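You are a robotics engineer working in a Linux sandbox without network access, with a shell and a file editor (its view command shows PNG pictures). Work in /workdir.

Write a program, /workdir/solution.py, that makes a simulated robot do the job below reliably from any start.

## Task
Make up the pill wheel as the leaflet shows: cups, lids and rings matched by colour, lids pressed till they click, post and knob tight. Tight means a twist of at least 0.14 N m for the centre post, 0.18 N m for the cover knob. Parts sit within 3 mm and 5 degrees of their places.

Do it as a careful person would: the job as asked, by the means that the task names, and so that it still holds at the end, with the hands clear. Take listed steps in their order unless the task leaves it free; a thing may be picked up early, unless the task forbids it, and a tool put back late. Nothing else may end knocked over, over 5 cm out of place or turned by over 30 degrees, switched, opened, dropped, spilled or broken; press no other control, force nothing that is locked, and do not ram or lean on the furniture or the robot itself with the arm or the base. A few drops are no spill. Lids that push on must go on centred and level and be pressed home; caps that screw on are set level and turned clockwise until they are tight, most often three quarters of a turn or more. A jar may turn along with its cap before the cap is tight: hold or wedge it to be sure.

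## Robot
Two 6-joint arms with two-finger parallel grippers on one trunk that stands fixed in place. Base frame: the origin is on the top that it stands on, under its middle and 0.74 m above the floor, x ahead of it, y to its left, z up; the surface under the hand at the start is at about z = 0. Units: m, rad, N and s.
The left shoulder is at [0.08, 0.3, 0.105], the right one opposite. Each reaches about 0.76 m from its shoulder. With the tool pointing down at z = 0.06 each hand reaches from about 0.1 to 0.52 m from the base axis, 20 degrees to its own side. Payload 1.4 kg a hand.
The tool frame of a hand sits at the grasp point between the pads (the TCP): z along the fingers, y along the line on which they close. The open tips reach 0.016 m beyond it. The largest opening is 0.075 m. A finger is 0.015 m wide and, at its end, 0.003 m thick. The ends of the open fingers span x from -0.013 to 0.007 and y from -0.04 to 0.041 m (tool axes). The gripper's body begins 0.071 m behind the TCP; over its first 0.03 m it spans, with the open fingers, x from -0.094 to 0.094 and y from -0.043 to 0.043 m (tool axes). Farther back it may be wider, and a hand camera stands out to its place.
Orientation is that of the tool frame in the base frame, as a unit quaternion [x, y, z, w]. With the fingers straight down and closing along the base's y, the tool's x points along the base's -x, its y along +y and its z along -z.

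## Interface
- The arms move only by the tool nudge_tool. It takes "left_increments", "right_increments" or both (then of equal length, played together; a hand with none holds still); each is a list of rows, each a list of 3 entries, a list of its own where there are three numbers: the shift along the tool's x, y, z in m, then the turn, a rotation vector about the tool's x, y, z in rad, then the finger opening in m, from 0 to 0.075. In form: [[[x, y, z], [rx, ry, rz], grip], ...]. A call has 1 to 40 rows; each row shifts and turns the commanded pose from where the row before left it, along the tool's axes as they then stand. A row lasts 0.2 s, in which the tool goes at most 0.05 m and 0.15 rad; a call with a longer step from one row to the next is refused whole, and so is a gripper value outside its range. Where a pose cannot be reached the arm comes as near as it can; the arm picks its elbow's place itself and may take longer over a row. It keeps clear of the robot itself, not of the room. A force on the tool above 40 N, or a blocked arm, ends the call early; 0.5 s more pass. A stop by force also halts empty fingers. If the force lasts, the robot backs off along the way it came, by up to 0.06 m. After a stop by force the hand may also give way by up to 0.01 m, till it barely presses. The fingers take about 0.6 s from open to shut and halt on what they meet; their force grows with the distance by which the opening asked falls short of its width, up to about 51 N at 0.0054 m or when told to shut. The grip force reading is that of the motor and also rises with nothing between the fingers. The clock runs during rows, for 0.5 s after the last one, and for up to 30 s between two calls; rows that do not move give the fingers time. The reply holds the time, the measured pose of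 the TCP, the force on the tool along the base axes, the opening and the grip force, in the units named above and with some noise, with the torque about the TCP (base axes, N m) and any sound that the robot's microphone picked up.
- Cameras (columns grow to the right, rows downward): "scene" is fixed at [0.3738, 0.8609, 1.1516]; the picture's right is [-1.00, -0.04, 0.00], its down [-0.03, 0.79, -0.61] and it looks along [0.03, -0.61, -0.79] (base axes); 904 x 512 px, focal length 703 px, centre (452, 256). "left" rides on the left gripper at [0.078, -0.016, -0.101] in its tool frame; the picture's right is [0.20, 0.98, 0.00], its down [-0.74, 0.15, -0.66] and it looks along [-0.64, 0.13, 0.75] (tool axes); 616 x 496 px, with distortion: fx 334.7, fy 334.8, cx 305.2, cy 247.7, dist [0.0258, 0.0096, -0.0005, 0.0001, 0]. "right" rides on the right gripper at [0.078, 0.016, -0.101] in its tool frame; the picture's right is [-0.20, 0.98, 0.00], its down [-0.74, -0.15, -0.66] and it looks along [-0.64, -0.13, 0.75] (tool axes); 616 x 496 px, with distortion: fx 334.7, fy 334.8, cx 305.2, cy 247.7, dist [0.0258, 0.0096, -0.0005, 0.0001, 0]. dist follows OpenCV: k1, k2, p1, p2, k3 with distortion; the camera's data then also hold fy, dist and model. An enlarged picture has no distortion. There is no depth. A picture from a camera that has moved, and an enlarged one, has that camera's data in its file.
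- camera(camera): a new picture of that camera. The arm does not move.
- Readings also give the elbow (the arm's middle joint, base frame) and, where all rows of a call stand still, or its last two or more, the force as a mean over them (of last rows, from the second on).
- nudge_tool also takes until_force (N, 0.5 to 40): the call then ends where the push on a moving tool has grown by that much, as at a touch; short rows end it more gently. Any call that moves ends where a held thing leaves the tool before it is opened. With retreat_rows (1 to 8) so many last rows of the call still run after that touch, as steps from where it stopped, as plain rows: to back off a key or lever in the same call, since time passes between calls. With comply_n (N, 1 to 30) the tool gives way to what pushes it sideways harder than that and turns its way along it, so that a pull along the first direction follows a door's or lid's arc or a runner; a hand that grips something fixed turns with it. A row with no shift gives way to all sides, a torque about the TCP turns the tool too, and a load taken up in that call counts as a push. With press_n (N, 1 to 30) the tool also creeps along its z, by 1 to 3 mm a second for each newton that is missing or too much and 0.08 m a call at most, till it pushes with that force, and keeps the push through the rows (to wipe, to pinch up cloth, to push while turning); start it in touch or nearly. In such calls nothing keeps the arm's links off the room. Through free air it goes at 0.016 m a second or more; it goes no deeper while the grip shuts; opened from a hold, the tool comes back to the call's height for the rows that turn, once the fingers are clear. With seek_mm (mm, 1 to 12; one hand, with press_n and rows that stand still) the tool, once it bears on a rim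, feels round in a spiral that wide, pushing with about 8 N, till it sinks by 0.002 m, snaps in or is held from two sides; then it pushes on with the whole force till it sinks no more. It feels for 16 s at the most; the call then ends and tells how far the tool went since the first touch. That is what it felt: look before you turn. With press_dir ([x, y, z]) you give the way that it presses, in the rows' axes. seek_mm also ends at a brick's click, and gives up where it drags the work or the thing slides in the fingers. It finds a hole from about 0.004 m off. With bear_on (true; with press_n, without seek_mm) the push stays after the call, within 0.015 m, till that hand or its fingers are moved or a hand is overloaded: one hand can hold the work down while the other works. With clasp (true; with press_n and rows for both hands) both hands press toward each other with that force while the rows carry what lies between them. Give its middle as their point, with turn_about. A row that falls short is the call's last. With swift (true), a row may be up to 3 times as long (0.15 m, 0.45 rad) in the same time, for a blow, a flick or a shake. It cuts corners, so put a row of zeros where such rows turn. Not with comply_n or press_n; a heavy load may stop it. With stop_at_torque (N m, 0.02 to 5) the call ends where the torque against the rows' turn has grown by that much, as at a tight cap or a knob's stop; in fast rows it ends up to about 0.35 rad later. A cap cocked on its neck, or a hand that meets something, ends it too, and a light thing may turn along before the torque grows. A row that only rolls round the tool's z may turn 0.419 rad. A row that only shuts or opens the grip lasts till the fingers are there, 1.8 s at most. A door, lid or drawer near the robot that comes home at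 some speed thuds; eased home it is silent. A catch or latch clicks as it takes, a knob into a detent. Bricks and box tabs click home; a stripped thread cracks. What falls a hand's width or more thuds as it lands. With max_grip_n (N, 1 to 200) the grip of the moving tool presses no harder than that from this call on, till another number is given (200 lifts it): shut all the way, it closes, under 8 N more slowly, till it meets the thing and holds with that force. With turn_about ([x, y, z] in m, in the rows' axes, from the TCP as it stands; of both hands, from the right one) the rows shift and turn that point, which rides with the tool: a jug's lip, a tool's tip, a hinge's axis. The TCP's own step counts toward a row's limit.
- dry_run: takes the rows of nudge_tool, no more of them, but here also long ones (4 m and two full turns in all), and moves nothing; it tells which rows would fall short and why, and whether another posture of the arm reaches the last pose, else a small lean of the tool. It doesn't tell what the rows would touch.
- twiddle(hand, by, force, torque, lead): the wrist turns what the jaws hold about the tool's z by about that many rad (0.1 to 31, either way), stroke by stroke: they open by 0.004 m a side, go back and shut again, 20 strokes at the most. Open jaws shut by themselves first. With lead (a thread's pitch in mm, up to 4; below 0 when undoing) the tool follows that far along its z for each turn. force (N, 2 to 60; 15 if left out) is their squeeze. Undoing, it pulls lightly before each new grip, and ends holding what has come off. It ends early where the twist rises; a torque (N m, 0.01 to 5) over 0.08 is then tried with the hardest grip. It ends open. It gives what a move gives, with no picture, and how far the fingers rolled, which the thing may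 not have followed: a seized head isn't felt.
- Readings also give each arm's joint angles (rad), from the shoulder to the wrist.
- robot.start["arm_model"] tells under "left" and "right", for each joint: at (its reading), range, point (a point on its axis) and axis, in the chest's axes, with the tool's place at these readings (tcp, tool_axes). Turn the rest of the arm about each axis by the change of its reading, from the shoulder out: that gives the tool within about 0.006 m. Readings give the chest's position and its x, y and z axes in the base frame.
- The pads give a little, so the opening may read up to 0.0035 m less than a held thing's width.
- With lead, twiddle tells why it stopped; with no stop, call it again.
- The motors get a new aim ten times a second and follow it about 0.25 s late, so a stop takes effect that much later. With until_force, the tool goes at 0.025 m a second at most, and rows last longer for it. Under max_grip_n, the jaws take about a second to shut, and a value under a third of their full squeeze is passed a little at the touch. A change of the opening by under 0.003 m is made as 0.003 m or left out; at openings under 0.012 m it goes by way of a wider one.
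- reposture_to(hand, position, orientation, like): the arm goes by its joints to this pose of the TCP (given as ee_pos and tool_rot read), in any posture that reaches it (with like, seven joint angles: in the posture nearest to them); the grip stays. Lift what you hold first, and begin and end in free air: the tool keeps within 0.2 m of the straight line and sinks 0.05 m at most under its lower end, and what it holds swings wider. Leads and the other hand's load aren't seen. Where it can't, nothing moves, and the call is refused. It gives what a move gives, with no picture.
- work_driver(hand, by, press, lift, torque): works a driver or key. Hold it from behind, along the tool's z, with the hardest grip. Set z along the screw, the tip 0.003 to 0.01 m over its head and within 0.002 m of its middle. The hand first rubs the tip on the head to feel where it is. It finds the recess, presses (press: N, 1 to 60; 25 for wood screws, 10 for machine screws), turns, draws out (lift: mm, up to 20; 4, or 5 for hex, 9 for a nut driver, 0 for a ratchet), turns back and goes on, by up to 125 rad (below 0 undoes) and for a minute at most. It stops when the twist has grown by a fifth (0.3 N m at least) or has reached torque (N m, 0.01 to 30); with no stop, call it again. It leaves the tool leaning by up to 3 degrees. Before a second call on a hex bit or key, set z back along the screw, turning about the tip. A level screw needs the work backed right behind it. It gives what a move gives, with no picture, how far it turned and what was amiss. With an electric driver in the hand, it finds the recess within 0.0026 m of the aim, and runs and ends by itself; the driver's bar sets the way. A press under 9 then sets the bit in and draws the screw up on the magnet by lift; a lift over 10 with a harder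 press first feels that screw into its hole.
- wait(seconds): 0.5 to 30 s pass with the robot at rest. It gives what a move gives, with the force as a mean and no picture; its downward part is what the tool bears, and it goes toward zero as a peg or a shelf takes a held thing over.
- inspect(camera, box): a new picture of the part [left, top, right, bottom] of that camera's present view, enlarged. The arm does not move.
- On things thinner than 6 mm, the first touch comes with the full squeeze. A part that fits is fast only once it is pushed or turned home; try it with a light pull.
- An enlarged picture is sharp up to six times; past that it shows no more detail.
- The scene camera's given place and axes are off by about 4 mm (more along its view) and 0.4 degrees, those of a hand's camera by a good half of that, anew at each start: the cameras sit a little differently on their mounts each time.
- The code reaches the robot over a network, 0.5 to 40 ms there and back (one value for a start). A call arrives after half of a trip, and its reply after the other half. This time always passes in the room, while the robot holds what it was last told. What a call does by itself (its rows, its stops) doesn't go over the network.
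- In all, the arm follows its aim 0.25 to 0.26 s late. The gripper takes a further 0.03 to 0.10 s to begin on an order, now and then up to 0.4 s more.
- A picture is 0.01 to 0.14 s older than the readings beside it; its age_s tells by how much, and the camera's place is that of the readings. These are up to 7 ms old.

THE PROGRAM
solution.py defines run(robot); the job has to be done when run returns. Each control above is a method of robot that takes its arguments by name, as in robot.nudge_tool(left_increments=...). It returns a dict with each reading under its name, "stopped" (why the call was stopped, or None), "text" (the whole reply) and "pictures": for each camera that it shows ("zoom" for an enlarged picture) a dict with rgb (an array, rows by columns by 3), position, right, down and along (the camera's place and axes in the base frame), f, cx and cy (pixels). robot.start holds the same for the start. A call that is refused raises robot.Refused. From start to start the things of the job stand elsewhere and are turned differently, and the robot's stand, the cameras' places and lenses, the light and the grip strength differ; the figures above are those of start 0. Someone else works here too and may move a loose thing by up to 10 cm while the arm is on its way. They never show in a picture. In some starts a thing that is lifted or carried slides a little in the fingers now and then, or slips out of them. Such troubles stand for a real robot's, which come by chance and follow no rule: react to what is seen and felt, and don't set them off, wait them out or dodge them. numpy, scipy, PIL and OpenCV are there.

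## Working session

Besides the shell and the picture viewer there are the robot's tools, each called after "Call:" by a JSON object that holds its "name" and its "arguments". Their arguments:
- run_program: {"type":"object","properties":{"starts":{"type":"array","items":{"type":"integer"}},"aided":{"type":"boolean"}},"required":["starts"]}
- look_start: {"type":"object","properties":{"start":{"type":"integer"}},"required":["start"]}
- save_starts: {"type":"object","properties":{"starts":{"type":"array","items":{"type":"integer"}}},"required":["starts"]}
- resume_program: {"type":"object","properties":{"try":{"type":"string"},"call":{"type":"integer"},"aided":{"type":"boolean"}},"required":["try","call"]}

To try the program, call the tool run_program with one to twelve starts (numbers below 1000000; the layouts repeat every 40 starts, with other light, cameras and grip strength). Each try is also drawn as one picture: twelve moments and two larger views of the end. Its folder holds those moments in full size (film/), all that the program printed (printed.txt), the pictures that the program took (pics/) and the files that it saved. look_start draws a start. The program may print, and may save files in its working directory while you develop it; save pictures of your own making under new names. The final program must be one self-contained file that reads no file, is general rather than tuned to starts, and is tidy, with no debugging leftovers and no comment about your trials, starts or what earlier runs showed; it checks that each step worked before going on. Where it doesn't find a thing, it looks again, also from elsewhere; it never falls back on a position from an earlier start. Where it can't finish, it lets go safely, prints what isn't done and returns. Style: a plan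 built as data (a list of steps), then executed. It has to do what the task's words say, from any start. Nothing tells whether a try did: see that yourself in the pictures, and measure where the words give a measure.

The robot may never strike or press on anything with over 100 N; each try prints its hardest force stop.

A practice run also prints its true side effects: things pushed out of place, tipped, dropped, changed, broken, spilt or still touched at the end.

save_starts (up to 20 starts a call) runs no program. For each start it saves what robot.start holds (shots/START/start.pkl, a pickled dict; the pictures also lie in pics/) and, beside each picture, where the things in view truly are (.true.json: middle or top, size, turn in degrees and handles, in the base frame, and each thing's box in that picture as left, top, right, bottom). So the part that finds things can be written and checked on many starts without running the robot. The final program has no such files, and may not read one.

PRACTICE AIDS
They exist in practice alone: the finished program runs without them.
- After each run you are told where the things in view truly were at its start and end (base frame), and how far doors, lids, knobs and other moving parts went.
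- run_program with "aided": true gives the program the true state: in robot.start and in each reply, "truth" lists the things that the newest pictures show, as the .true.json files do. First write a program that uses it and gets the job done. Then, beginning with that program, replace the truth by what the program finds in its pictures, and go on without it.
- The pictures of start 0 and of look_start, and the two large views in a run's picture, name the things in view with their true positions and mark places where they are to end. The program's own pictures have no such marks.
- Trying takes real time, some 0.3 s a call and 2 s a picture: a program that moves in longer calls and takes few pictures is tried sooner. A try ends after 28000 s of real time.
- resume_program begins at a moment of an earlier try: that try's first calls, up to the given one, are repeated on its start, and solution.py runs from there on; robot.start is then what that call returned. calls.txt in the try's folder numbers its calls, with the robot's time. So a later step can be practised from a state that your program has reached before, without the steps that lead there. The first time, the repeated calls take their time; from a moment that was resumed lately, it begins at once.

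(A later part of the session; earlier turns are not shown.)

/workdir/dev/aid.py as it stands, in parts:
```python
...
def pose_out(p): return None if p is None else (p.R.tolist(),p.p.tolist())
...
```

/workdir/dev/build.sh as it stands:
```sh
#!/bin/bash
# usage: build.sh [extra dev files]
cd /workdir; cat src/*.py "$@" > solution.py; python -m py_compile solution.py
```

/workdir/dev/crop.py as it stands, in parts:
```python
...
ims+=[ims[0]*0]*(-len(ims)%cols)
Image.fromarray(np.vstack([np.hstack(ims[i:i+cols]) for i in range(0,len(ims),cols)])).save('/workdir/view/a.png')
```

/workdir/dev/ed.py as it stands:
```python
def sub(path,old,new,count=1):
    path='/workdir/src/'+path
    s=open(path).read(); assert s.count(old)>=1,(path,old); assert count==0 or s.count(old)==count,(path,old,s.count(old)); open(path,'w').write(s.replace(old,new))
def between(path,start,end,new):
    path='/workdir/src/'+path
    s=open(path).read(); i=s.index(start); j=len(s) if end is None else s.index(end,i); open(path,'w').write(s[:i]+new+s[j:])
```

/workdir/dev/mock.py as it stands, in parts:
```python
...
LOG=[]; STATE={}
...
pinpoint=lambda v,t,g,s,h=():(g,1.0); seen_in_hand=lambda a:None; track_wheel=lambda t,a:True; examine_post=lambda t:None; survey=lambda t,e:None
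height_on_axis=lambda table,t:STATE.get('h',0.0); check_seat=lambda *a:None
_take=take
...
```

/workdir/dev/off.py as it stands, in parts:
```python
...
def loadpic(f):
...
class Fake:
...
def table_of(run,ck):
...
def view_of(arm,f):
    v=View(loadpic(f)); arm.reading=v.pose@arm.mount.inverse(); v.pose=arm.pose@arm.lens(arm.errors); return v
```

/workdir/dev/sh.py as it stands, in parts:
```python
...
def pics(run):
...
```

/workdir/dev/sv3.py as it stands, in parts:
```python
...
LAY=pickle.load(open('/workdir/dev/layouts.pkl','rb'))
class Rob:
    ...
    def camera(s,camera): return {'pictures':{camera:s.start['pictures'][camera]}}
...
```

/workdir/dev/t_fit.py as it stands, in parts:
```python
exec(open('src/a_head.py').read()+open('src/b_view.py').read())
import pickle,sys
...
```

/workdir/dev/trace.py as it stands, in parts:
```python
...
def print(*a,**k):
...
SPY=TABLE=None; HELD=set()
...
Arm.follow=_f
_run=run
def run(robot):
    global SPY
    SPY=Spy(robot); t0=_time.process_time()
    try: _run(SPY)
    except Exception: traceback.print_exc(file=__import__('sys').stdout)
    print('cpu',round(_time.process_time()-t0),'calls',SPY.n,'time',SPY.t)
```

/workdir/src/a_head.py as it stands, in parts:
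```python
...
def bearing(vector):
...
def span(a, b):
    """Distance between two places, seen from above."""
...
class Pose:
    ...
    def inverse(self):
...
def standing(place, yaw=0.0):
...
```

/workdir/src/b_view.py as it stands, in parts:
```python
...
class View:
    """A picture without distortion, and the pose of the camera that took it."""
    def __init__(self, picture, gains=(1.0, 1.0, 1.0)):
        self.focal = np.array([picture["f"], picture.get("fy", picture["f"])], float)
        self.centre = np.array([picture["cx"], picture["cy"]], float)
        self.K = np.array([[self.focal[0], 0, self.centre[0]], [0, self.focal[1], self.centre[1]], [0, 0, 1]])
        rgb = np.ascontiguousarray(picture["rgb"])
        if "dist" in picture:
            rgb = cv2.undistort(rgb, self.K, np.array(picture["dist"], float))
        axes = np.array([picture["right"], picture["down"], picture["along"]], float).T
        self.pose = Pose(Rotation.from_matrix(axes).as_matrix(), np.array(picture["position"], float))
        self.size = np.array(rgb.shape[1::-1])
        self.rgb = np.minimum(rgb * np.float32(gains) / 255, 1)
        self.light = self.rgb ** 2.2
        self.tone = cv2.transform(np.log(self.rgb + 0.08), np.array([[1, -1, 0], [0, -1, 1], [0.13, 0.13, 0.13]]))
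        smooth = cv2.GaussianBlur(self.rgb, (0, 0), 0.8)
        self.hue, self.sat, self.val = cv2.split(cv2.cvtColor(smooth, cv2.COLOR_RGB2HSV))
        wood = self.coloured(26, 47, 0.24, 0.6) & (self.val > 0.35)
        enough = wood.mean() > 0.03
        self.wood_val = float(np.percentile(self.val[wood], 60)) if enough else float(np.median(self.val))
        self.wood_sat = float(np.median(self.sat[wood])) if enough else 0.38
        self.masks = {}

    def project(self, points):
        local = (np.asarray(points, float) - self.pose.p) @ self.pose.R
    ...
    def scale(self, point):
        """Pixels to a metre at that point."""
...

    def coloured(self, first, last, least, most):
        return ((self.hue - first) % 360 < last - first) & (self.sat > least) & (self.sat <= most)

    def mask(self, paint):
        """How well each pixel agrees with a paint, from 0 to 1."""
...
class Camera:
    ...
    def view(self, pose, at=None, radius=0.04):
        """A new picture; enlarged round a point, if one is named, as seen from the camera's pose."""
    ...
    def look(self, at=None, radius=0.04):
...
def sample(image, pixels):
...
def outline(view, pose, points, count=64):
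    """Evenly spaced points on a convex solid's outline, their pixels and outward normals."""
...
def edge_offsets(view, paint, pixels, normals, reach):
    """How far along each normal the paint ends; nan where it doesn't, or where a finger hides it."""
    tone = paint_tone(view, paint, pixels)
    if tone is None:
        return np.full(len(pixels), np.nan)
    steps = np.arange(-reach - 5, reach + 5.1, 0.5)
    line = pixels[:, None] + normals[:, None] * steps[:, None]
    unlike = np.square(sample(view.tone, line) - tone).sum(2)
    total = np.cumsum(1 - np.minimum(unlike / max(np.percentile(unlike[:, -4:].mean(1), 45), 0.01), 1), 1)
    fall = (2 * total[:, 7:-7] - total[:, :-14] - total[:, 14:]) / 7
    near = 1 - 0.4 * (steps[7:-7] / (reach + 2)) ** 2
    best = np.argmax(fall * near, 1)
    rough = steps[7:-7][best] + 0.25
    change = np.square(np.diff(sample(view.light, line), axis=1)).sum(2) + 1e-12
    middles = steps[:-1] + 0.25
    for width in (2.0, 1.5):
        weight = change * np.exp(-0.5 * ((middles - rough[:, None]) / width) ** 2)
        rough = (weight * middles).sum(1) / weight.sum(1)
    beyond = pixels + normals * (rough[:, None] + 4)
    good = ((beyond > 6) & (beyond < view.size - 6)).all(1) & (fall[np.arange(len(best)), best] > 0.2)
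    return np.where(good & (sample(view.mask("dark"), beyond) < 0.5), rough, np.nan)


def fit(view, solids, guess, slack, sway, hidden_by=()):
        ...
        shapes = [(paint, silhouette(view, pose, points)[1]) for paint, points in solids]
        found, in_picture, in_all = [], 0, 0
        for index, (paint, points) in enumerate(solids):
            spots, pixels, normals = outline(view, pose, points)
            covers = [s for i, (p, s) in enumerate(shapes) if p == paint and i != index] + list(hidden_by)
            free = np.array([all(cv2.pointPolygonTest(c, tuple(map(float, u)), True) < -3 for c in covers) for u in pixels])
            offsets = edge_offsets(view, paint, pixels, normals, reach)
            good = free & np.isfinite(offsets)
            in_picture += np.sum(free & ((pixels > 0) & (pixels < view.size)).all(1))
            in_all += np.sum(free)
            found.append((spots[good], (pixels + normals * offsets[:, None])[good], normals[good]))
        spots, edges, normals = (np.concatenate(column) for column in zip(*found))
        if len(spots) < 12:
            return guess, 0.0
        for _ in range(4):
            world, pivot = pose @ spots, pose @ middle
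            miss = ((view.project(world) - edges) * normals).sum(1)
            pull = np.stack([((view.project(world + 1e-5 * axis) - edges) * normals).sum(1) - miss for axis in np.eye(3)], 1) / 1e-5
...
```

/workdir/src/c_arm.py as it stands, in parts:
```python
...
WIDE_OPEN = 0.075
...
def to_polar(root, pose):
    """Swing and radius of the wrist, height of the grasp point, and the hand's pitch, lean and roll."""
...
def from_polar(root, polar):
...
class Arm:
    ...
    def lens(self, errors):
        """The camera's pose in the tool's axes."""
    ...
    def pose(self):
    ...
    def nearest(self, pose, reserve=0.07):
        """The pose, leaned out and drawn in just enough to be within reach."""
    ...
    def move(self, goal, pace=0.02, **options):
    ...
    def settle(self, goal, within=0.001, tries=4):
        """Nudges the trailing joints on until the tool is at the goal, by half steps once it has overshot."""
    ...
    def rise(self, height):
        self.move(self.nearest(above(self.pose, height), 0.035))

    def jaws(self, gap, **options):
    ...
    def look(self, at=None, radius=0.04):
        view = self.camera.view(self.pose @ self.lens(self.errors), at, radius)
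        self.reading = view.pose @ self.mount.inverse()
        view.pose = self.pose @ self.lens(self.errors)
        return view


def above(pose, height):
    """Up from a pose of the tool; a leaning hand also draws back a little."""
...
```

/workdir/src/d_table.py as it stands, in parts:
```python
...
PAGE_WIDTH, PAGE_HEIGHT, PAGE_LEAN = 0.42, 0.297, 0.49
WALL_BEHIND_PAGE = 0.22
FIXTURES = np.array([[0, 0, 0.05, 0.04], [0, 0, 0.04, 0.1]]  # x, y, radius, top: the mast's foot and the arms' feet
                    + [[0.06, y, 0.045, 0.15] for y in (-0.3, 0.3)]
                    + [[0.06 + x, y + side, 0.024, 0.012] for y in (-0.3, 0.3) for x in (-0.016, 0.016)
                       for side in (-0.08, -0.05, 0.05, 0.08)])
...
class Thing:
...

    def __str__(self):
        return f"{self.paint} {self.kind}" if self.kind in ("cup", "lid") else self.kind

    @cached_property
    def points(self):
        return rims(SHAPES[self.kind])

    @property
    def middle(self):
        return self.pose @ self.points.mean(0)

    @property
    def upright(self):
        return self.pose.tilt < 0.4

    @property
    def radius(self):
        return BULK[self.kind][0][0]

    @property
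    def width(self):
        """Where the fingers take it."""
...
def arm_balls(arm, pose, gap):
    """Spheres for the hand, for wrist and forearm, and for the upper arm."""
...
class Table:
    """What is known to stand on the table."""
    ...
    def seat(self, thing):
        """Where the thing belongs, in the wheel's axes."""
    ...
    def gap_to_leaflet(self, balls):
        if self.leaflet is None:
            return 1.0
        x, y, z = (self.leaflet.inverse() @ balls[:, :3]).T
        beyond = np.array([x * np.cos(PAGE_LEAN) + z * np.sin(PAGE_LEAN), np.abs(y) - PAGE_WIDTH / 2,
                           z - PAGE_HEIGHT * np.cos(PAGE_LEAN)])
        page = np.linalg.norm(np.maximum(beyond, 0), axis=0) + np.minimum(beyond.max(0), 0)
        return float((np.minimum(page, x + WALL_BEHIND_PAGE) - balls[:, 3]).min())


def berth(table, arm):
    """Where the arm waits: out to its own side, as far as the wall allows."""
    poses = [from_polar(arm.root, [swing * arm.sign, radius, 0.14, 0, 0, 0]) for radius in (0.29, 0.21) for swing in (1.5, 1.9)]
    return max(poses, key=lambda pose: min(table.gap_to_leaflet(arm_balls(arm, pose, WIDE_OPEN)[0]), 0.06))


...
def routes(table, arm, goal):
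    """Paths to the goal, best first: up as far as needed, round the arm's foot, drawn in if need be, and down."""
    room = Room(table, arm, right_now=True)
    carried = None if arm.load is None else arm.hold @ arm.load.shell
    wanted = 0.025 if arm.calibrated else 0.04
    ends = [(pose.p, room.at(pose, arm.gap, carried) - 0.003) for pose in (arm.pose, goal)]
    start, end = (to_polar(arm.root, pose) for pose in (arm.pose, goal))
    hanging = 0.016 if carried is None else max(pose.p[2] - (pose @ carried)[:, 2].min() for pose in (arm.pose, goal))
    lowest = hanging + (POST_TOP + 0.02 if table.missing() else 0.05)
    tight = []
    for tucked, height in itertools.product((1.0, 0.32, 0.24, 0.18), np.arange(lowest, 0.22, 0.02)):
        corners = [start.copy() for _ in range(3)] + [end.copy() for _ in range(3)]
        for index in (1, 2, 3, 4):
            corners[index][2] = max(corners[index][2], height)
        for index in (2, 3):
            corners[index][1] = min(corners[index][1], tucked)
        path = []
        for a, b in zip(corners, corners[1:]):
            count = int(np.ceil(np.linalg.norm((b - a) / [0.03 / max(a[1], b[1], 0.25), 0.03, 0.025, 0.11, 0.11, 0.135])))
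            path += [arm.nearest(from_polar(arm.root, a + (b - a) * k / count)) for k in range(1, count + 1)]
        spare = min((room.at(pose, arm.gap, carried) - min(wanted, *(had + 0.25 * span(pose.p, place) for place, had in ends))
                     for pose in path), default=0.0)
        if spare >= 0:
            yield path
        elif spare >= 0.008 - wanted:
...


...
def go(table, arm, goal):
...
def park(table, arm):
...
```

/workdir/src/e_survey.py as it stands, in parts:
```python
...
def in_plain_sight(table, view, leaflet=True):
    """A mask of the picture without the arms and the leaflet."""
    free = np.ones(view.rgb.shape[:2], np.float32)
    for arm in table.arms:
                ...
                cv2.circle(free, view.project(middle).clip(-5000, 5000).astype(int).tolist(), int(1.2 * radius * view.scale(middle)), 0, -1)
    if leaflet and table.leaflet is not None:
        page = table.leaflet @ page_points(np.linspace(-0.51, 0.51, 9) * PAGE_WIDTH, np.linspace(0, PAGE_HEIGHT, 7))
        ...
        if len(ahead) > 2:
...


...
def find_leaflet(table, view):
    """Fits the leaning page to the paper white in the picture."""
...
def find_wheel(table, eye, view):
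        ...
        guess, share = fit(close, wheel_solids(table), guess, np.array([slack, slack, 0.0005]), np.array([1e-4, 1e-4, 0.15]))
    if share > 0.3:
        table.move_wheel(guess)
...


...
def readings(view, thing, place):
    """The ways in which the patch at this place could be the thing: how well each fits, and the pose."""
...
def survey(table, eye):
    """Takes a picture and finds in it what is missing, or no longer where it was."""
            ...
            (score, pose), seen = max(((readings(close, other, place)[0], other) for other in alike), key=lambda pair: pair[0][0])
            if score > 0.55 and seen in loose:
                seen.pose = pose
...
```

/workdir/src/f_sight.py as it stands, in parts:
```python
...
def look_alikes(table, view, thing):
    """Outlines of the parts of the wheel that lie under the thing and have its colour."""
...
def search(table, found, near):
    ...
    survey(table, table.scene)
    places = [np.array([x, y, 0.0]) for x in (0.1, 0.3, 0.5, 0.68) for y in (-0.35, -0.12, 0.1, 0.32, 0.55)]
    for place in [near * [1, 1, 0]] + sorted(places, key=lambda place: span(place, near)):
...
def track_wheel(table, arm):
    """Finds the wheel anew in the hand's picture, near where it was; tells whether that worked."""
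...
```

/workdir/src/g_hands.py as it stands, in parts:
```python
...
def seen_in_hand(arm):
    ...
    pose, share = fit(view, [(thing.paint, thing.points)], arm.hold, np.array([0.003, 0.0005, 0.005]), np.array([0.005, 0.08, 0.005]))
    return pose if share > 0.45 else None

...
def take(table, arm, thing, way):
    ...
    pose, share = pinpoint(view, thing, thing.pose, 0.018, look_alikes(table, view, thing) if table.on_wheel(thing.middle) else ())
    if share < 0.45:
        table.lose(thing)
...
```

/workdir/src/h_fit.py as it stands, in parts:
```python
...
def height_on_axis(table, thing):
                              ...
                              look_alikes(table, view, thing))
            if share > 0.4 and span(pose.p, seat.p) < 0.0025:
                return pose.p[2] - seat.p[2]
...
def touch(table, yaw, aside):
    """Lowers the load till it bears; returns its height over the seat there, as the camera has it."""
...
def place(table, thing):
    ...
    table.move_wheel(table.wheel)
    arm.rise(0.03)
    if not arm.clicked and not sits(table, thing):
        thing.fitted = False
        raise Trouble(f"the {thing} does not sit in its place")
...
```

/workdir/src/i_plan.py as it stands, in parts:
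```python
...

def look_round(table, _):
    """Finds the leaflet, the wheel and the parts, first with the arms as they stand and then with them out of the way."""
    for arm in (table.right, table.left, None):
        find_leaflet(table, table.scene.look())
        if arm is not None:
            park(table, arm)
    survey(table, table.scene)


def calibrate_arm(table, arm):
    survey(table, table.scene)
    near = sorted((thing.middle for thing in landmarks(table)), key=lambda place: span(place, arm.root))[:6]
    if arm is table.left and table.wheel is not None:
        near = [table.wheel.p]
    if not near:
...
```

```bash
cd /workdir && head -12 runs/029_start23/trace.txt | cut -c1-220; grep -l "leant" runs/*/trace.txt; cat > /tmp/t5.py <<'E'
exec(open('/workdir/dev/sv3.py').read().split("if __name__")[0])
for n in range(40):
    r=Rob(n); table=Table(r); table.leaflet=standing(*LAY[n]['leaflet']); arm=table.right
    d=(table.leaflet.inverse()@arm.root)[0]+WALL_BEHIND_PAGE
    if d<0.5:
        g=table.gap_to_leaflet(np.vstack(arm_balls(arm,arm.pose,0.075)[:2])); nb=bearing(-table.leaflet.R[:,0])
        find_leaflet(table,table.scene.look()); b=berth(table,arm); path=next(routes(table,arm,b)); d2=(table.leaflet.inverse()@arm.root)[0]+WALL_BEHIND_PAGE
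        table.leaflet=standing(*LAY[n]['leaflet'])
        print(n,'wall dist %.3f (seen %.3f) dir %.2f'%(d,d2,nb),'start',to_polar(arm.root,arm.pose)[:3],'gap %.3f'%g,'berth',to_polar(arm.root,b)[:2],'path gap %.3f'%min(table.gap_to_leaflet(np.vstack(arm_balls(arm,p,0.075)[:2])) for p in path),'min r %.2f'%min(to_polar(arm.root,p)[1] for p in path))
E
python /tmp/t5.py
```

```text
[   0    0.0s] look_round None
[   3    1.7s]    stopped: stopped in row 4 (right hand): the arm was blocked; the commanded pose is now the measured one
[   3    1.7s]     the right forearm leant on something, up to 24 N
[   3    1.7s]     stops so far: 1
look round: the right arm stopped in row 4 (right hand): the arm was blocked; the commanded pose is now the measured one
[   3    1.7s] recover
[   3    1.7s] look_round None
[   6    7.6s]     the right forearm leant on something, up to 5 N
[   6    7.6s]     stops so far: 1
[   9   12.7s]     stops so far: 1
[  30   12.7s]   -> wheel (array([345.77, 129.34,  -0.36]), 138) ([0.344, 0.129, 0.013], -222.0) leaflet (array([454.8, -97. ,   0. ]), 136)
       post: [344.24 -57.92  12.81] truth None
runs/029_start23/trace.txt
0 wall dist 0.398 (seen 0.399) dir -0.79 start [0.2  0.29 0.13] gap 0.049 berth [-1.5   0.29] path gap 0.058 min r 0.17
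2 wall dist 0.357 (seen 0.349) dir -0.74 start [-0.62  0.28  0.13] gap -0.009 berth [-1.5   0.29] path gap -0.009 min r 0.25
3 wall dist 0.364 (seen 0.358) dir -0.79 start [0.2  0.29 0.13] gap 0.019 berth [-1.5   0.29] path gap 0.029 min r 0.17
4 wall dist 0.428 (seen 0.436) dir -0.75 start [0.01 0.29 0.13] gap 0.031 berth [-1.5   0.29] path gap 0.038 min r 0.26
5 wall dist 0.386 (seen 0.378) dir -0.84 start [0.2  0.29 0.13] gap 0.048 berth [-1.5   0.29] path gap 0.053 min r 0.24
7 wall dist 0.451 (seen 0.455) dir -0.72 start [0.21 0.38 0.13] gap 0.038 berth [-1.5   0.29] path gap 0.044 min r 0.25
11 wall dist 0.412 (seen 0.411) dir -0.74 start [0.2  0.29 0.12] gap 0.050 berth [-1.5   0.29] path gap 0.042 min r 0.24
13 wall dist 0.442 (seen 0.447) dir -0.59 start [0.01 0.29 0.13] gap 0.023 berth [-1.5   0.29] path gap 0.032 min r 0.26
14 wall dist 0.373 (seen 0.376) dir -0.78 start [0.19 0.29 0.13] gap 0.024 berth [-1.5   0.29] path gap 0.033 min r 0.17
15 wall dist 0.396 (seen 0.395) dir -0.76 start [0.01 0.29 0.13] gap 0.018 berth [-1.5   0.29] path gap 0.026 min r 0.26
17 wall dist 0.365 (seen 0.361) dir -0.75 start [-0.63  0.28  0.13] gap -0.003 berth [-1.5   0.29] path gap -0.003 min r 0.25
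20 wall dist 0.392 (seen 0.404) dir -0.78 start [0.2  0.29 0.12] gap 0.040 berth [-1.5   0.29] path gap 0.049 min r 0.17
21 wall dist 0.414 (seen 0.419) dir -0.78 start [0.21 0.38 0.12] gap 0.016 berth [-1.5   0.29] path gap 0.030 min r 0.26
22 wall dist 0.305 (seen 0.309) dir -0.88 start [-0.27  0.29  0.13] gap -0.017 berth [-1.9   0.29] path gap -0.017 min r 0.17
23 wall dist 0.364 (seen 0.365) dir -0.76 start [-0.63  0.28  0.13] gap -0.003 berth [-1.5   0.29] path gap -0.003 min r 0.25
24 wall dist 0.396 (seen 0.380) dir -0.79 start [0.19 0.29 0.12] gap 0.046 berth [-1.5   0.29] path gap 0.055 min r 0.24
25 wall dist 0.441 (seen 0.442) dir -0.69 start [0.01 0.29 0.13] gap 0.033 berth [-1.5   0.29] path gap 0.041 min r 0.28
31 wall dist 0.418 (seen 0.415) dir -0.74 start [0.01 0.3  0.12] gap 0.051 berth [-1.5   0.29] path gap 0.060 min r 0.26
33 wall dist 0.358 (seen 0.360) dir -0.78 start [-0.63  0.28  0.13] gap -0.009 berth [-1.5   0.29] path gap -0.009 min r 0.25
36 wall dist 0.326 (seen 0.330) dir -0.74 start [0.01 0.21 0.18] gap 0.028 berth [-1.5   0.29] path gap 0.010 min r 0.18
37 wall dist 0.375 (seen 0.377) dir -0.75 start [0.2  0.29 0.13] gap 0.024 berth [-1.5   0.29] path gap 0.035 min r 0.25
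39 wall dist 0.348 (seen 0.349) dir -0.89 start [0.2  0.29 0.12] gap 0.023 berth [-1.9   0.29] path gap 0.032 min r 0.17
```

```bash
cd /workdir && python - <<'E'
import sys; sys.path.insert(0,'dev')
from ed import *
between('i_plan.py','def look_round','def calibrate_arm','''def look_round(table, _):
    """Draws the arms in, away from the wall, swings them out of the picture, and finds what stands on the table."""
    find_leaflet(table, table.scene.look())
    for arm in table.arms:
        swing, _, *posture = to_polar(arm.root, arm.pose)
        arm.move(from_polar(arm.root, [swing, TUCKED, *posture]), 0.03)
        go(table, arm, from_polar(arm.root, [1.6 * arm.sign, TUCKED, 0.13, 0, 0, 0]))
    find_leaflet(table, table.scene.look())
    for arm in table.arms:
        park(table, arm)
    survey(table, table.scene)


''')
sub('d_table.py','WALL_BEHIND_PAGE = 0.22\n','WALL_BEHIND_PAGE = 0.22\nLEDGE_HEIGHT, LEDGE_DEPTH = 0.37, 0.035  # on the wall\nTUCKED = 0.18  # from an arm\'s foot to its wrist\n')
sub('d_table.py','''        return float((np.minimum(page, x + WALL_BEHIND_PAGE) - balls[:, 3]).min())''','''        wall = x + WALL_BEHIND_PAGE - LEDGE_DEPTH * (z + balls[:, 3] > LEDGE_HEIGHT)
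        return float((np.minimum(page, wall) - balls[:, 3]).min())''')
sub('d_table.py','''    for tucked, height in itertools.product((1.0, 0.32, 0.24, 0.18), np.arange(lowest, 0.22, 0.02)):
''','''    detours = itertools.product((0.6, 0.32, 0.24, TUCKED), np.arange(lowest, 0.22, 0.02))
    for tucked, height in sorted(detours, key=lambda detour: detour[1] - 0.2 * detour[0]):
''')
sub('d_table.py','''arm_balls(arm, pose, WIDE_OPEN)[0]), 0.06))''','''np.vstack(arm_balls(arm, pose, WIDE_OPEN))), 0.06))''')
sub('c_arm.py','''        self.move(self.nearest(above(self.pose, height), 0.035))
''','''        goal = self.nearest(above(self.pose, height), 0.035)
        self.move(goal)
        self.settle(goal, 0.005, tries=2)
''')
sub('f_sight.py','for x in (0.1, 0.3, 0.5, 0.68) for y in (-0.35, -0.12, 0.1, 0.32, 0.55)]','for x in (0.08, 0.23, 0.42, 0.62) for y in (-0.3, -0.08, 0.13, 0.34, 0.55)]')
sub('e_survey.py','if score > 0.55 and seen in loose:','if score > (0.7 if seen.kind in ("cup", "lid") else 0.55) and seen in loose:')
E
sed -i 's/v=View(loadpic(f)); arm/v=View(loadpic(f),arm.camera.gains); arm/' dev/off.py
grep -n -B3 "does not sit" runs/029_start{3,19,31,32}/trace.txt | grep "height\|sit" | cut -c1-150
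cat > /tmp/t6.py <<'E'
exec(open('/workdir/dev/off.py').read())
_fit=fit
def fit(*a,**k):
    r=_fit(*a,**k); print('   share %.2f'%r[1],(r[0].p-a[2].p)*1000,end=''); return r
run='029_start14'; P=pics(run)
for n in sorted(P):
    if 687<n<=696 or 719<n<=726:
        if not P[n].endswith('left.png'): continue
        table=table_of(run,'yellow_lid'); arm=table.left; arm.look=lambda *a:view_of(arm,P[n]); print(n,track_wheel(table,arm))
run='029_start10'; P=pics(run); table=Table(Fake(10)); fit=_fit
v=View(loadpic(P[168]),table.left.camera.gains); ray=v.pose.R@[*((np.array([308,248])-v.centre)/v.focal),1]; place=v.pose.p+ray*(0.0126-v.pose.p[2])/ray[2]
print([(round(s,2),round(np.degrees(bearing(p.R[:,2])))) for s,p in readings(v,table.post,place*[1,1,0])[:6]])
E
python /tmp/t6.py
```

```text
runs/029_start3/trace.txt-125-[ 504  611.6s]    -> height None truth [[0.014, 0.042], 0]
runs/029_start3/trace.txt:126:put the yellow cup in its ring: the yellow cup does not sit in its place
runs/029_start19/trace.txt-106-[ 376  475.6s]    -> height None truth [[0.014, 0.042], 0]
runs/029_start19/trace.txt:107:put the blue cup in its ring: the blue cup does not sit in its place
runs/029_start31/trace.txt-146-[ 588  673.1s]    -> height None truth [[0.014, 0.042], 0]
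runs/029_start31/trace.txt:147:put the yellow cup in its ring: the yellow cup does not sit in its place
runs/029_start32/trace.txt-76-[ 381  403.1s]    -> height None truth [[0.014, 0.042], 0]
runs/029_start32/trace.txt:77:put the blue cup in its ring: the blue cup does not sit in its place
runs/029_start32/trace.txt-92-[ 458  475.7s]    -> height None truth [[0.014, 0.042], 0]
runs/029_start32/trace.txt:93:put the blue cup in its ring: the blue cup does not sit in its place
   share 0.33 [ 0.56 -0.8  -0.58]692 True
   share 0.24 [-1.06  0.21  2.87]696 False
   share 0.34 [ 1.77 -1.33 -2.48]724 True
   share 0.21 [-1.41 -1.34  3.54]726 False
[(np.float64(0.69), -44), (np.float64(0.59), -42), (np.float64(0.58), -43), (np.float64(0.43), 136), (np.float64(0.32), 138), (np.float64(0.31), 137)]
```

```bash
cd /workdir && cat >> dev/off.py <<'E'
def overlay(view,solids,pose,label=''):
    im=cv2.resize((view.rgb*255).astype(np.uint8),None,fx=1.1,fy=1.1)
    for paint,points in solids:
        spots,px,nm=outline(view,pose,points); off=edge_offsets(view,paint,px,nm,2.5)
        for u,o in zip(px,off):
            if np.abs(u).max()<3000: cv2.circle(im,tuple(np.round((u+0.5)*1.1-0.5).astype(int).tolist()),1,(0,255,0) if abs(o)<1+0.00025*view.scale(pose.p) else (0,0,0) if np.isnan(o) else (255,255,255),-1)
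    cv2.putText(im,label,(8,28),0,0.9,(255,0,0),2); return im
def sheet(ims,cols=2):
    h,w=ims[0].shape[:2]; ims=[cv2.resize(i,(w,h)) for i in ims]; ims+=[ims[0]*0]*(-len(ims)%cols)
    S=np.vstack([np.hstack(ims[i:i+cols]) for i in range(0,len(ims),cols)])
    if S.shape[1]>1400: k=1400/S.shape[1]; S=cv2.resize(S,None,fx=k,fy=k,interpolation=cv2.INTER_AREA)
    Image.fromarray(S).save('/workdir/view/a.png')
E
cat > /tmp/t6.py <<'E'
exec(open('/workdir/dev/off.py').read())
_fit=fit; ims=[]
def fit(*a,**k):
    r=_fit(*a,**k); ims.append(overlay(a[0],a[1],r[0],'%d %.2f'%(n,r[1]))); return r
run='029_start14'; P=pics(run)
for n in (692,696):
        table=table_of(run,'yellow_lid'); arm=table.left; arm.look=lambda *a:view_of(arm,P[n]); print(n,track_wheel(table,arm))
sheet(ims)
E
python /tmp/t6.py
```

```text
692 True
696 False
```

View /workdir/view/a.png

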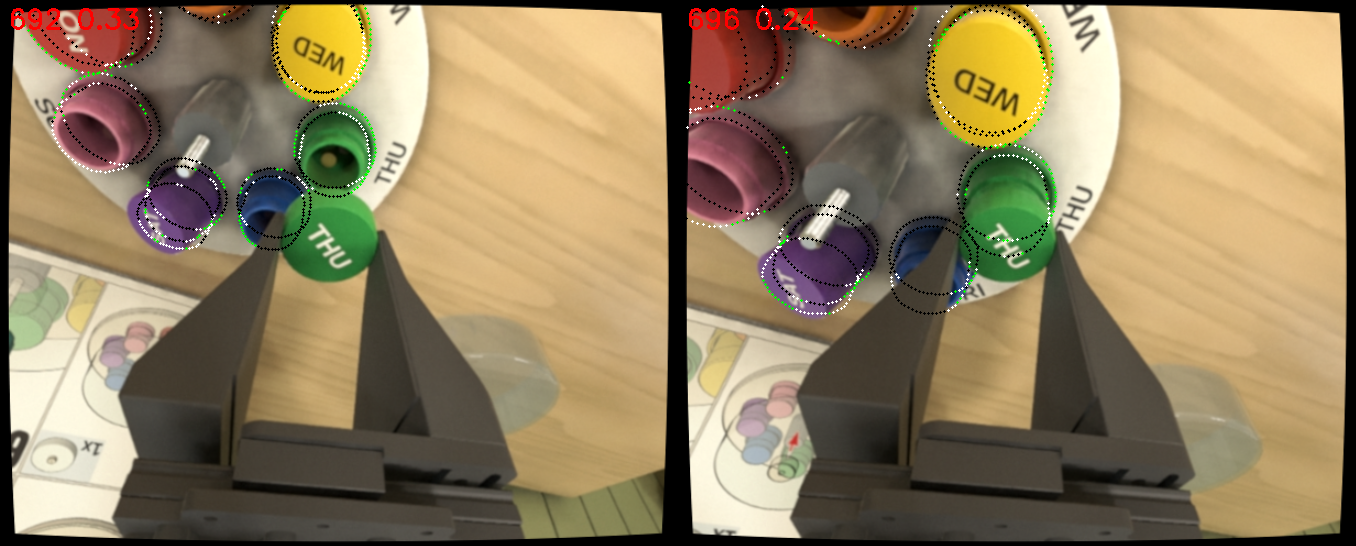

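```bash
cd /workdir && cat > /tmp/t7.py <<'E'
exec(open('/workdir/dev/off.py').read())
import re
from multiprocessing import Pool
_fit=fit; LAST=[]
def fit(*a,**k):
    r=_fit(*a,**k); LAST.append((a,r)); return r
def look(arm,f):
    arm.camera.view=lambda *a:View(loadpic(f),arm.camera.gains)
def one(run):
    P=pics(run); T=open(f'/workdir/runs/{run}/trace.txt').read(); out=[]
    # pictures after a touch, and the checks after letting go
    for m in re.finditer(r'set_on ([a-z ]+)\n(?:.*\n)*?\[ *(\d+) .*-> touch.*\n\[ *(\d+) .*-> height (\S+)',T):
        name,nt,nh=m[1],int(m[2]),int(m[3]); cks=sorted((eval(open(f).read())['n'],f) for f in glob.glob(f'/workdir/runs/{run}/ck_*'))
        f=next((f for n,f in cks if n>=nh),cks[-1][1]); table=table_of(run,f.split('ck_')[1][:-4]); arm=table.left; th=next(t for t in table.things if str(t)==name); res=[]
        th.fitted=False; arm.load=th; arm.opening=th.width
        if not P.get(nt,'').endswith('left.png'): continue
        look(arm,P[nt]); track_wheel(table,arm); res.append(LAST[-1][1][1])
        th.fitted=True; arm.load=None; arm.opening=th.width+0.008
        look(arm,P[nh-1]); track_wheel(table,arm); res.append(LAST[-1][1][1])
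        look(arm,P[nh]); seat=standing(table.wheel@table.seat(th)); view=arm.look()
        pose,share=fit(view,[(th.paint,th.points)],seat,np.array([0.0006,0.0006,0.006]),1e-4,look_alikes(table,view,th)); res+=[share,span(pose.p,seat.p)*1000,(pose.p-seat.p)[2]*1000]
        out.append((run[9:],name,nh,res)); LAST.clear()
    return out
with Pool(2) as p: R=sum(p.map(one,['029_start%d'%n for n in (23,32,14,3,19,31)]),[])
for kind in ('post','cup','lid','cover','knob'):
    A=np.array([r[3] for r in R if r[1].endswith(kind)]); print(kind,len(A),*np.percentile(A,[0,10,50,100],axis=0).T)
for r in R:
    if min(r[3][:2])<0.4 or r[3][2]<0.55: print(r[:3],np.array(r[3]))
E
OMP_NUM_THREADS=1 python /tmp/t7.py; python - <<'E'
import sys; sys.path.insert(0,'dev')
from ed import *
sub('b_view.py','''        self.masks = {}
''','''        self.masks = {}
        self.gripper = self.mask("dark")
''')
sub('b_view.py','''    def coloured(self''','''    def covered(self, balls):
        """A mask of what these spheres hide."""
        hidden = np.zeros(self.val.shape, np.float32)
        for *middle, radius in balls:
            if radius * self.scale(middle) < 0.4 * self.focal[0]:
                cv2.circle(hidden, self.project(middle).clip(-5000, 5000).astype(int).tolist(), int(radius * self.scale(middle)), 1, -1)
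        return hidden

    def coloured(self''')
sub('b_view.py','''(sample(view.mask("dark"), beyond) < 0.5)''','''(sample(view.gripper, beyond) < 0.5)''')
sub('b_view.py','''            in_picture += np.sum(free & ((pixels > 0) & (pixels < view.size)).all(1))
''','''            in_picture += np.sum(free & ((pixels > 8) & (pixels < view.size - 8)).all(1) & (sample(view.gripper, pixels + 4 * normals) < 0.5))
''')
sub('c_arm.py','''        view.pose = self.pose @ self.lens(self.errors)
        return view
''','''        view.pose = self.pose @ self.lens(self.errors)
        view.gripper = view.gripper * view.covered(arm_balls(self, self.pose, self.opening)[0] + [0, 0, 0, 0.005])
        return view
''')
E
OMP_NUM_THREADS=1 python /tmp/t7.py
```

```text
post 5 [0.69 0.7  0.72 0.77] [0.7  0.71 0.73 0.78] [0.42 0.47 0.55 0.66] [0.28 0.3  0.53 0.87] [4.12 4.15 4.26 4.54]
cup 34 [0.31 0.39 0.55 0.79] [0.41 0.5  0.64 0.78] [0.75 0.76 0.84 1.  ] [0.03 0.08 0.29 1.06] [-1.22 -0.67 -0.14  0.99]
lid 10 [0.36 0.38 0.58 0.71] [0.4  0.47 0.56 0.76] [0.79 0.9  0.94 1.  ] [0.16 0.19 0.32 0.59] [0.51 1.02 2.23 3.54]
cover 1 [0.66 0.66 0.66 0.66] [0.62 0.62 0.62 0.62] [1. 1. 1. 1.] [0.37 0.37 0.37 0.37] [-0.06 -0.06 -0.06 -0.06]
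knob 1 [0.7 0.7 0.7 0.7] [0.6 0.6 0.6 0.6] [0.72 0.72 0.72 0.72] [0.61 0.61 0.61 0.61] [4.7 4.7 4.7 4.7]
('32', 'post', 278) [0.69 0.74 0.53 0.63 4.54]
('32', 'pink cup', 567) [ 0.38  0.46  0.88  0.74 -0.63]
('32', 'pink lid', 871) [0.38 0.48 1.   0.33 1.15]
('14', 'post', 188) [0.72 0.7  0.55 0.34 4.12]
('14', 'yellow cup', 441) [0.38 0.56 0.92 0.19 0.27]
('14', 'green cup', 539) [ 0.39  0.41  0.77  0.05 -0.1 ]
('14', 'yellow lid', 659) [0.36 0.4  0.94 0.46 2.48]
('3', 'red cup', 384) [ 0.31  0.49  0.8   0.08 -0.13]
('19', 'post', 188) [0.77 0.73 0.42 0.28 4.19]
('31', 'pink cup', 406) [ 0.4   0.49  0.96  0.25 -0.45]
post 5 [0.87 0.87 0.88 0.9 ] [0.82 0.82 0.84 0.88] [0.42 0.45 0.55 0.67] [0.14 0.21 0.54 0.87] [4.13 4.18 4.27 4.53]
cup 34 [0.6  0.66 0.75 0.87] [0.68 0.69 0.79 0.92] [0.8  0.84 0.92 1.  ] [0.   0.08 0.29 1.06] [-1.22 -0.69 -0.16  1.02]
lid 10 [0.67 0.67 0.73 0.88] [0.58 0.6  0.69 0.88] [0.85 0.91 1.   1.  ] [0.14 0.21 0.37 0.64] [0.58 1.06 2.2  3.53]
cover 1 [0.76 0.76 0.76 0.76] [0.67 0.67 0.67 0.67] [1. 1. 1. 1.] [0.37 0.37 0.37 0.37] [-0.06 -0.06 -0.06 -0.06]
knob 1 [0.78 0.78 0.78 0.78] [0.63 0.63 0.63 0.63] [0.72 0.72 0.72 0.72] [0.61 0.61 0.61 0.61] [4.7 4.7 4.7 4.7]
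('32', 'post', 278) [0.9  0.85 0.5  0.64 4.53]
('14', 'post', 188) [0.89 0.82 0.55 0.31 4.13]
('19', 'post', 188) [0.87 0.82 0.42 0.14 4.39]
```

```bash
cd /workdir && cat > /tmp/t6.py <<'E'
exec(open('/workdir/dev/off.py').read())
ims=[]
for run,n in (('029_start19',188),('029_start32',278)):
    P=pics(run); table=table_of(run,'post'); arm=table.left; th=table.post; arm.opening=0.033
    arm.camera.view=lambda *a:View(loadpic(P[n]),arm.camera.gains); view=arm.look(); seat=standing(table.wheel@table.seat(th))
    pose,share=fit(view,[(th.paint,th.points)],seat,np.array([0.0006,0.0006,0.006]),1e-4); ims.append(overlay(view,[(th.paint,th.points)],pose,'%.2f'%share))
sheet(ims)
E
python /tmp/t6.py
```

```text
(no output)
```

View /workdir/view/a.png

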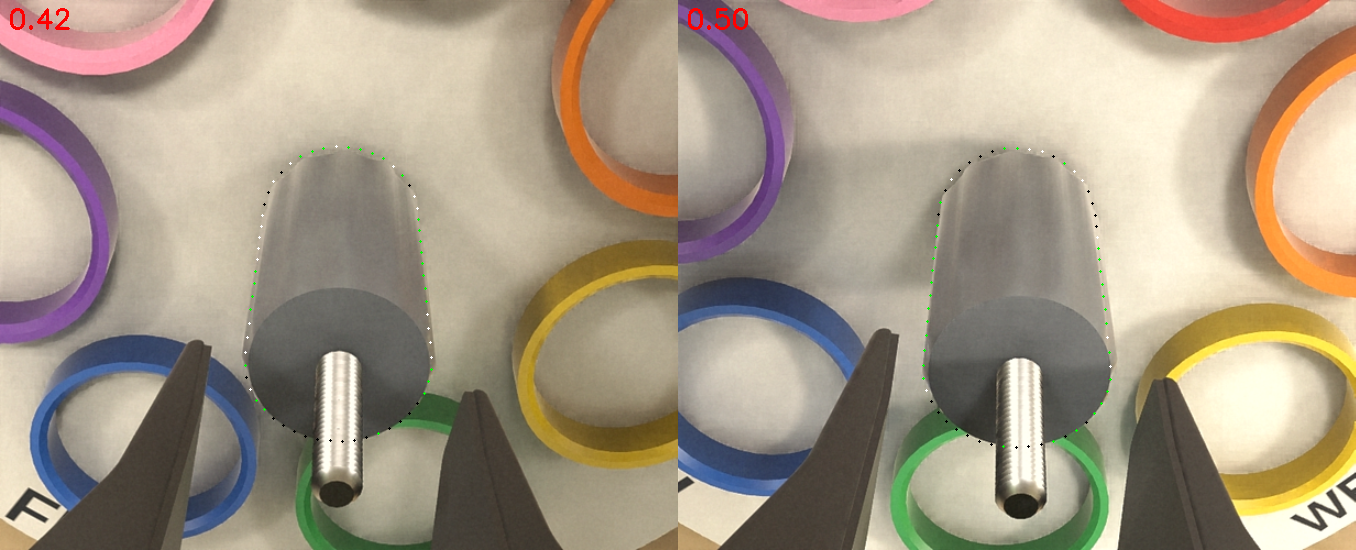

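```bash
cd /workdir && python - <<'E'
import sys; sys.path.insert(0,'dev')
from ed import *
sub('d_table.py','''    @property
    def width(self):''','''    @property
    def least_share(self):
        """How much of its outline has to be seen. The grey post stands out little."""
        return 0.3 if self.kind == "post" else 0.5

    @property
    def width(self):''')
sub('g_hands.py','return pose if share > 0.45 else None','return pose if share > 0.5 else None')
sub('g_hands.py','    if share < 0.45:','    if share < thing.least_share:')
sub('h_fit.py','if share > 0.4 and','if share > thing.least_share and')
sub('f_sight.py','share > 0.3','share > 0.35',2)
between('e_survey.py','    free = np.ones(view.rgb','    if leaflet and','''    balls = np.vstack([part for arm in table.arms for part in arm_balls(arm, arm.pose, arm.gap)]
                      + [[*arm.root[:2], height, 0.04] for arm in table.arms for height in (0.02, 0.06)])
    free = 1 - view.covered(balls[balls[:, 3] > 0.015] * [1, 1, 1, 1.2])
''')
sub('h_fit.py','''    arm.rise(0.03)
    if not arm.clicked:
        lid.fitted''','''    arm.rise(0.035)
    if not arm.clicked:
        lid.fitted''')
s=open('dev/trace.py').read()
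s=s.replace('''_run=run
''','''FITS=[]; _fit=fit; _vinit=View.__init__
def _vi(self,*a):
    _vinit(self,*a); self.n=SPY.n if SPY else 0; self.g=a[1:]
View.__init__=_vi
def fit(view,solids,guess,slack,sway,hidden_by=()):
    r=_fit(view,solids,guess,slack,sway,hidden_by); fr=__import__('sys')._getframe(1); who=[]
    while fr is not None and len(who)<4:
        if fr.f_code.co_name not in('g','<genexpr>','<lambda>') and fr.f_code.co_name not in who: who.append(fr.f_code.co_name)
        fr=fr.f_back
    FITS.append(dict(n=view.n,who=who,share=float(r[1]),cam=pose_out(view.pose),gains=view.g,guess=pose_out(guess),pose=pose_out(r[0]),slack=slack,sway=sway,hidden=list(hidden_by),solids=[(p,SOL.setdefault(q.tobytes(),q)) for p,q in solids]))
    return r
SOL={}
_run=run
''').replace('''    print('cpu',''','''    pickle.dump(FITS,open('fits.pkl','wb'))
    print('cpu',''')
open('dev/trace.py','w').write(s)
E
dev/build.sh dev/aid.py dev/trace.py; sed -n 60,90p dev/mock.py; OMP_NUM_THREADS=1 python dev/mock.py plain 22 23 36 31 25 5 2>&1 | cut -c1-250
```

```text
    if mode.startswith('wheel'): shove(table,rng,'wheel')
    with contextlib.redirect_stdout(out):
        try:
            for a in (table.right,table.left): park(table,a)
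            undone=carry_out(table,assembly(table))
        except Trouble as e: print('EXC',e); undone=[1]
    msgs=sorted(set(l for l in out.getvalue().split('\n') if l and 'height' not in l))
    hard=[l for l in LOG if int(l.split('/')[1])<9 or abs(int(l.split(':')[1][1:].split('/')[0]))>45]
    return f"{n:2d} {'FAIL' if undone else 'ok  '} r={span(table.wheel.p,table.left.root):.2f} takes={len(LOG)} rows={STATE['rows']} dry={STATE.get('dry')} clear={STATE.get('clear',1)*1000:.0f} tilt={np.degrees(STATE.get('tilt',0)):.0f} lim={STATE.get('limit',0)} {time.time()-t0:.0f}s {' '.join(hard)} {msgs or ''}"
if __name__=='__main__':
    from multiprocessing import Pool
    mode=sys.argv[1]; ns=[int(a) for a in sys.argv[2:]] or range(40)
    with Pool(2) as p:
        for l in p.imap(one,[(n,mode) for n in ns]): print(l,flush=True)
multiprocessing.pool.RemoteTraceback: 
"""
Traceback (most recent call last):
  File "/workdir/dev/mock.py", line 68, in one
    return f"{n:2d} {'FAIL' if undone else 'ok  '} r={span(table.wheel.p,table.left.root):.2f} takes={len(LOG)} rows={STATE['rows']} dry={STATE.get('dry')} clear={STATE.get('clear',1)*1000:.0f} tilt={np.degrees(STATE.get('tilt',0)):.0f} lim={STATE.ge
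                                                                                                                      ~~~~~^^^^^^^^
KeyError: 'rows'
"""

The above exception was the direct cause of the following exception:

Traceback (most recent call last):
  File "/workdir/dev/mock.py", line 73, in <module>
    for l in p.imap(one,[(n,mode) for n in ns]): print(l,flush=True)
             ~~~~~~^^^^^^^^^^^^^^^^^^^^^^^^^^^^
KeyError: 'rows'
```

```bash
cd /workdir && python - <<'E'
import sys; sys.path.insert(0,'dev')
from ed import *
sub('d_table.py','LEDGE_DEPTH * (z + balls[:, 3] > LEDGE_HEIGHT)','np.clip(z + balls[:, 3] - LEDGE_HEIGHT, 0, LEDGE_DEPTH)')
s=open('dev/mock.py').read()
s=s.replace("for a in (table.right,table.left): park(table,a)","table.scene.look=lambda:None; look_round(table,None); LOG.append('start:x0/%.0f'%(STATE['clear']*1000))").replace("height_on_axis=lambda","find_leaflet=lambda *a:None; height_on_axis=lambda")
open('dev/mock.py','w').write(s)
E
dev/build.sh dev/aid.py dev/trace.py; OMP_NUM_THREADS=1 python dev/mock.py plain 2>&1 | cut -c1-170
```

```text
Still running in the background as job /tmp/bash_jobs.1000/ada0be112919 (pid 3891).
```

```bash
cut -c1-150 /tmp/bash_jobs.1000/ada0be112919/stdout | awk '{$4="";$5="";$6=""; print}' | grep -v "clear=[12][0-9] tilt=[0-9]* lim=0 [0-9]*s$"
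```

```text
0 ok r=0.39    clear=4 tilt=16 lim=0 40s start:x0/4 grepos:l49/13 whicov:l60/18
1 ok r=0.34    clear=2 tilt=11 lim=0 20s start:x0/2 pincup:l0/7
2 ok r=0.36    clear=4 tilt=9 lim=0 25s start:x0/4 grecup:l46/27 whicov:l49/18
3 ok r=0.34    clear=4 tilt=11 lim=0 63s start:x0/4
4 ok r=0.37    clear=3 tilt=10 lim=0 18s start:x0/3 whicov:l66/18
5 ok r=0.37    clear=4 tilt=9 lim=0 29s start:x0/4 grecup:l46/27 yelcup:l53/27 whicov:l70/20
6 ok r=0.27    clear=2 tilt=4 lim=0 27s start:x0/2
7 ok r=0.38    clear=3 tilt=9 lim=0 33s start:x0/3 yelcup:l46/27 whicov:l63/18
8 ok r=0.35    clear=3 tilt=11 lim=0 28s start:x0/3 oracup:r56/14
9 ok r=0.28    clear=2 tilt=6 lim=0 14s start:x0/2 yellid:l0/7
10 ok r=0.20    clear=2 tilt=10 lim=0 13s start:x0/2
11 ok r=0.28    clear=4 tilt=10 lim=0 28s start:x0/4 whicov:l61/18
12 ok r=0.37    clear=3 tilt=9 lim=0 26s start:x0/3
13 ok r=0.30    clear=4 tilt=9 lim=0 21s start:x0/4 whicov:l61/18
14 ok r=0.41    clear=4 tilt=10 lim=0 19s start:x0/4 blulid:l0/6 whicov:l48/18
15 ok r=0.42    clear=1 tilt=10 lim=0 28s start:x0/1 yelcup:l46/27 whicov:l68/24
16 ok r=0.25    clear=2 tilt=0 lim=0 17s start:x0/2
17 ok r=0.28    clear=4 tilt=11 lim=0 41s start:x0/4 grecup:l51/27 whicov:l61/18
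18 ok r=0.28    clear=1 tilt=6 lim=0 30s start:x0/1
19 ok r=0.25    clear=1 tilt=3 lim=0 20s start:x0/1 yellid:r34/4
20 ok r=0.28    clear=4 tilt=9 lim=0 42s start:x0/4 whicov:l54/18
21 ok r=0.35    clear=4 tilt=6 lim=0 23s start:x0/4 yelcup:l46/27 whicov:l53/18
22 ok r=0.40    clear=4 tilt=10 lim=0 27s start:x0/4 yelcup:l46/27 whicov:l58/18
23 ok r=0.33    clear=4 tilt=10 lim=0 29s start:x0/4 grecup:l46/27 whicov:l60/18
24 ok r=0.29    clear=4 tilt=11 lim=0 38s start:x0/4 whicov:l68/24
25 ok r=0.40    clear=3 tilt=11 lim=0 27s start:x0/3 yelcup:l58/14 grecup:l58/14 whicov:l72/13
26 ok r=0.34    clear=3 tilt=11 lim=0 26s start:x0/3 grepos:r43/8
27 ok r=0.31    clear=2 tilt=1 lim=0 30s start:x0/2
28 ok r=0.31    clear=2 tilt=7 lim=0 33s start:x0/2
29 ok r=0.27    clear=2 tilt=9 lim=0 33s start:x0/2 oracup:r48/14
30 ok r=0.24    clear=3 tilt=7 lim=0 21s start:x0/3
31 ok r=0.40    clear=4 tilt=11 lim=0 49s start:x0/4 grepos:r-43/6 whicov:l72/13
32 ok r=0.21    clear=2 tilt=7 lim=0 18s start:x0/2
33 ok r=0.27    clear=3 tilt=17 lim=0 30s start:x0/3 whicov:l46/18
34 ok r=0.26    clear=2 tilt=6 lim=0 30s start:x0/2
35 ok r=0.25    clear=3 tilt=9 lim=0 20s start:x0/3
36 ok r=0.33    clear=3 tilt=9 lim=0 34s start:x0/3 yelcup:l46/27 whicov:l48/18
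37 ok r=0.34    clear=4 tilt=9 lim=0 22s start:x0/4 grecup:l46/27 whicov:l53/18
38 ok r=0.27    clear=2 tilt=3 lim=0 31s start:x0/2
39 ok r=0.35    clear=3 tilt=7 lim=0 46s start:x0/3 yelcup:l46/27 whicov:l70/20
```

```bash
cd /workdir && python - <<'E'
import sys; sys.path.insert(0,'dev')
from ed import *
sub('d_table.py','TUCKED = 0.18','TUCKED = 0.21')
sub('d_table.py','(0.6, 0.32, 0.24, TUCKED)','(0.6, 0.32, 0.24, 0.18)')
sub('d_table.py','for radius in (0.29, 0.21)','for radius in (0.29, TUCKED)')
E
dev/build.sh dev/aid.py dev/trace.py; OMP_NUM_THREADS=1 python dev/mock.py plain 22 23 36 39 2>&1 | cut -c1-170
```

```text
22 ok   r=0.40 takes=25 rows=1858 dry=114 clear=15 tilt=10 lim=0 30s yelcup:l46/27 whicov:l58/18 
23 ok   r=0.33 takes=25 rows=2053 dry=117 clear=17 tilt=10 lim=0 36s grecup:l46/27 whicov:l60/18 
36 ok   r=0.33 takes=24 rows=1880 dry=111 clear=12 tilt=9 lim=0 36s yelcup:l46/27 whicov:l48/18 
39 ok   r=0.35 takes=27 rows=2249 dry=127 clear=16 tilt=7 lim=0 43s yelcup:l46/27 whicov:l70/20 
```

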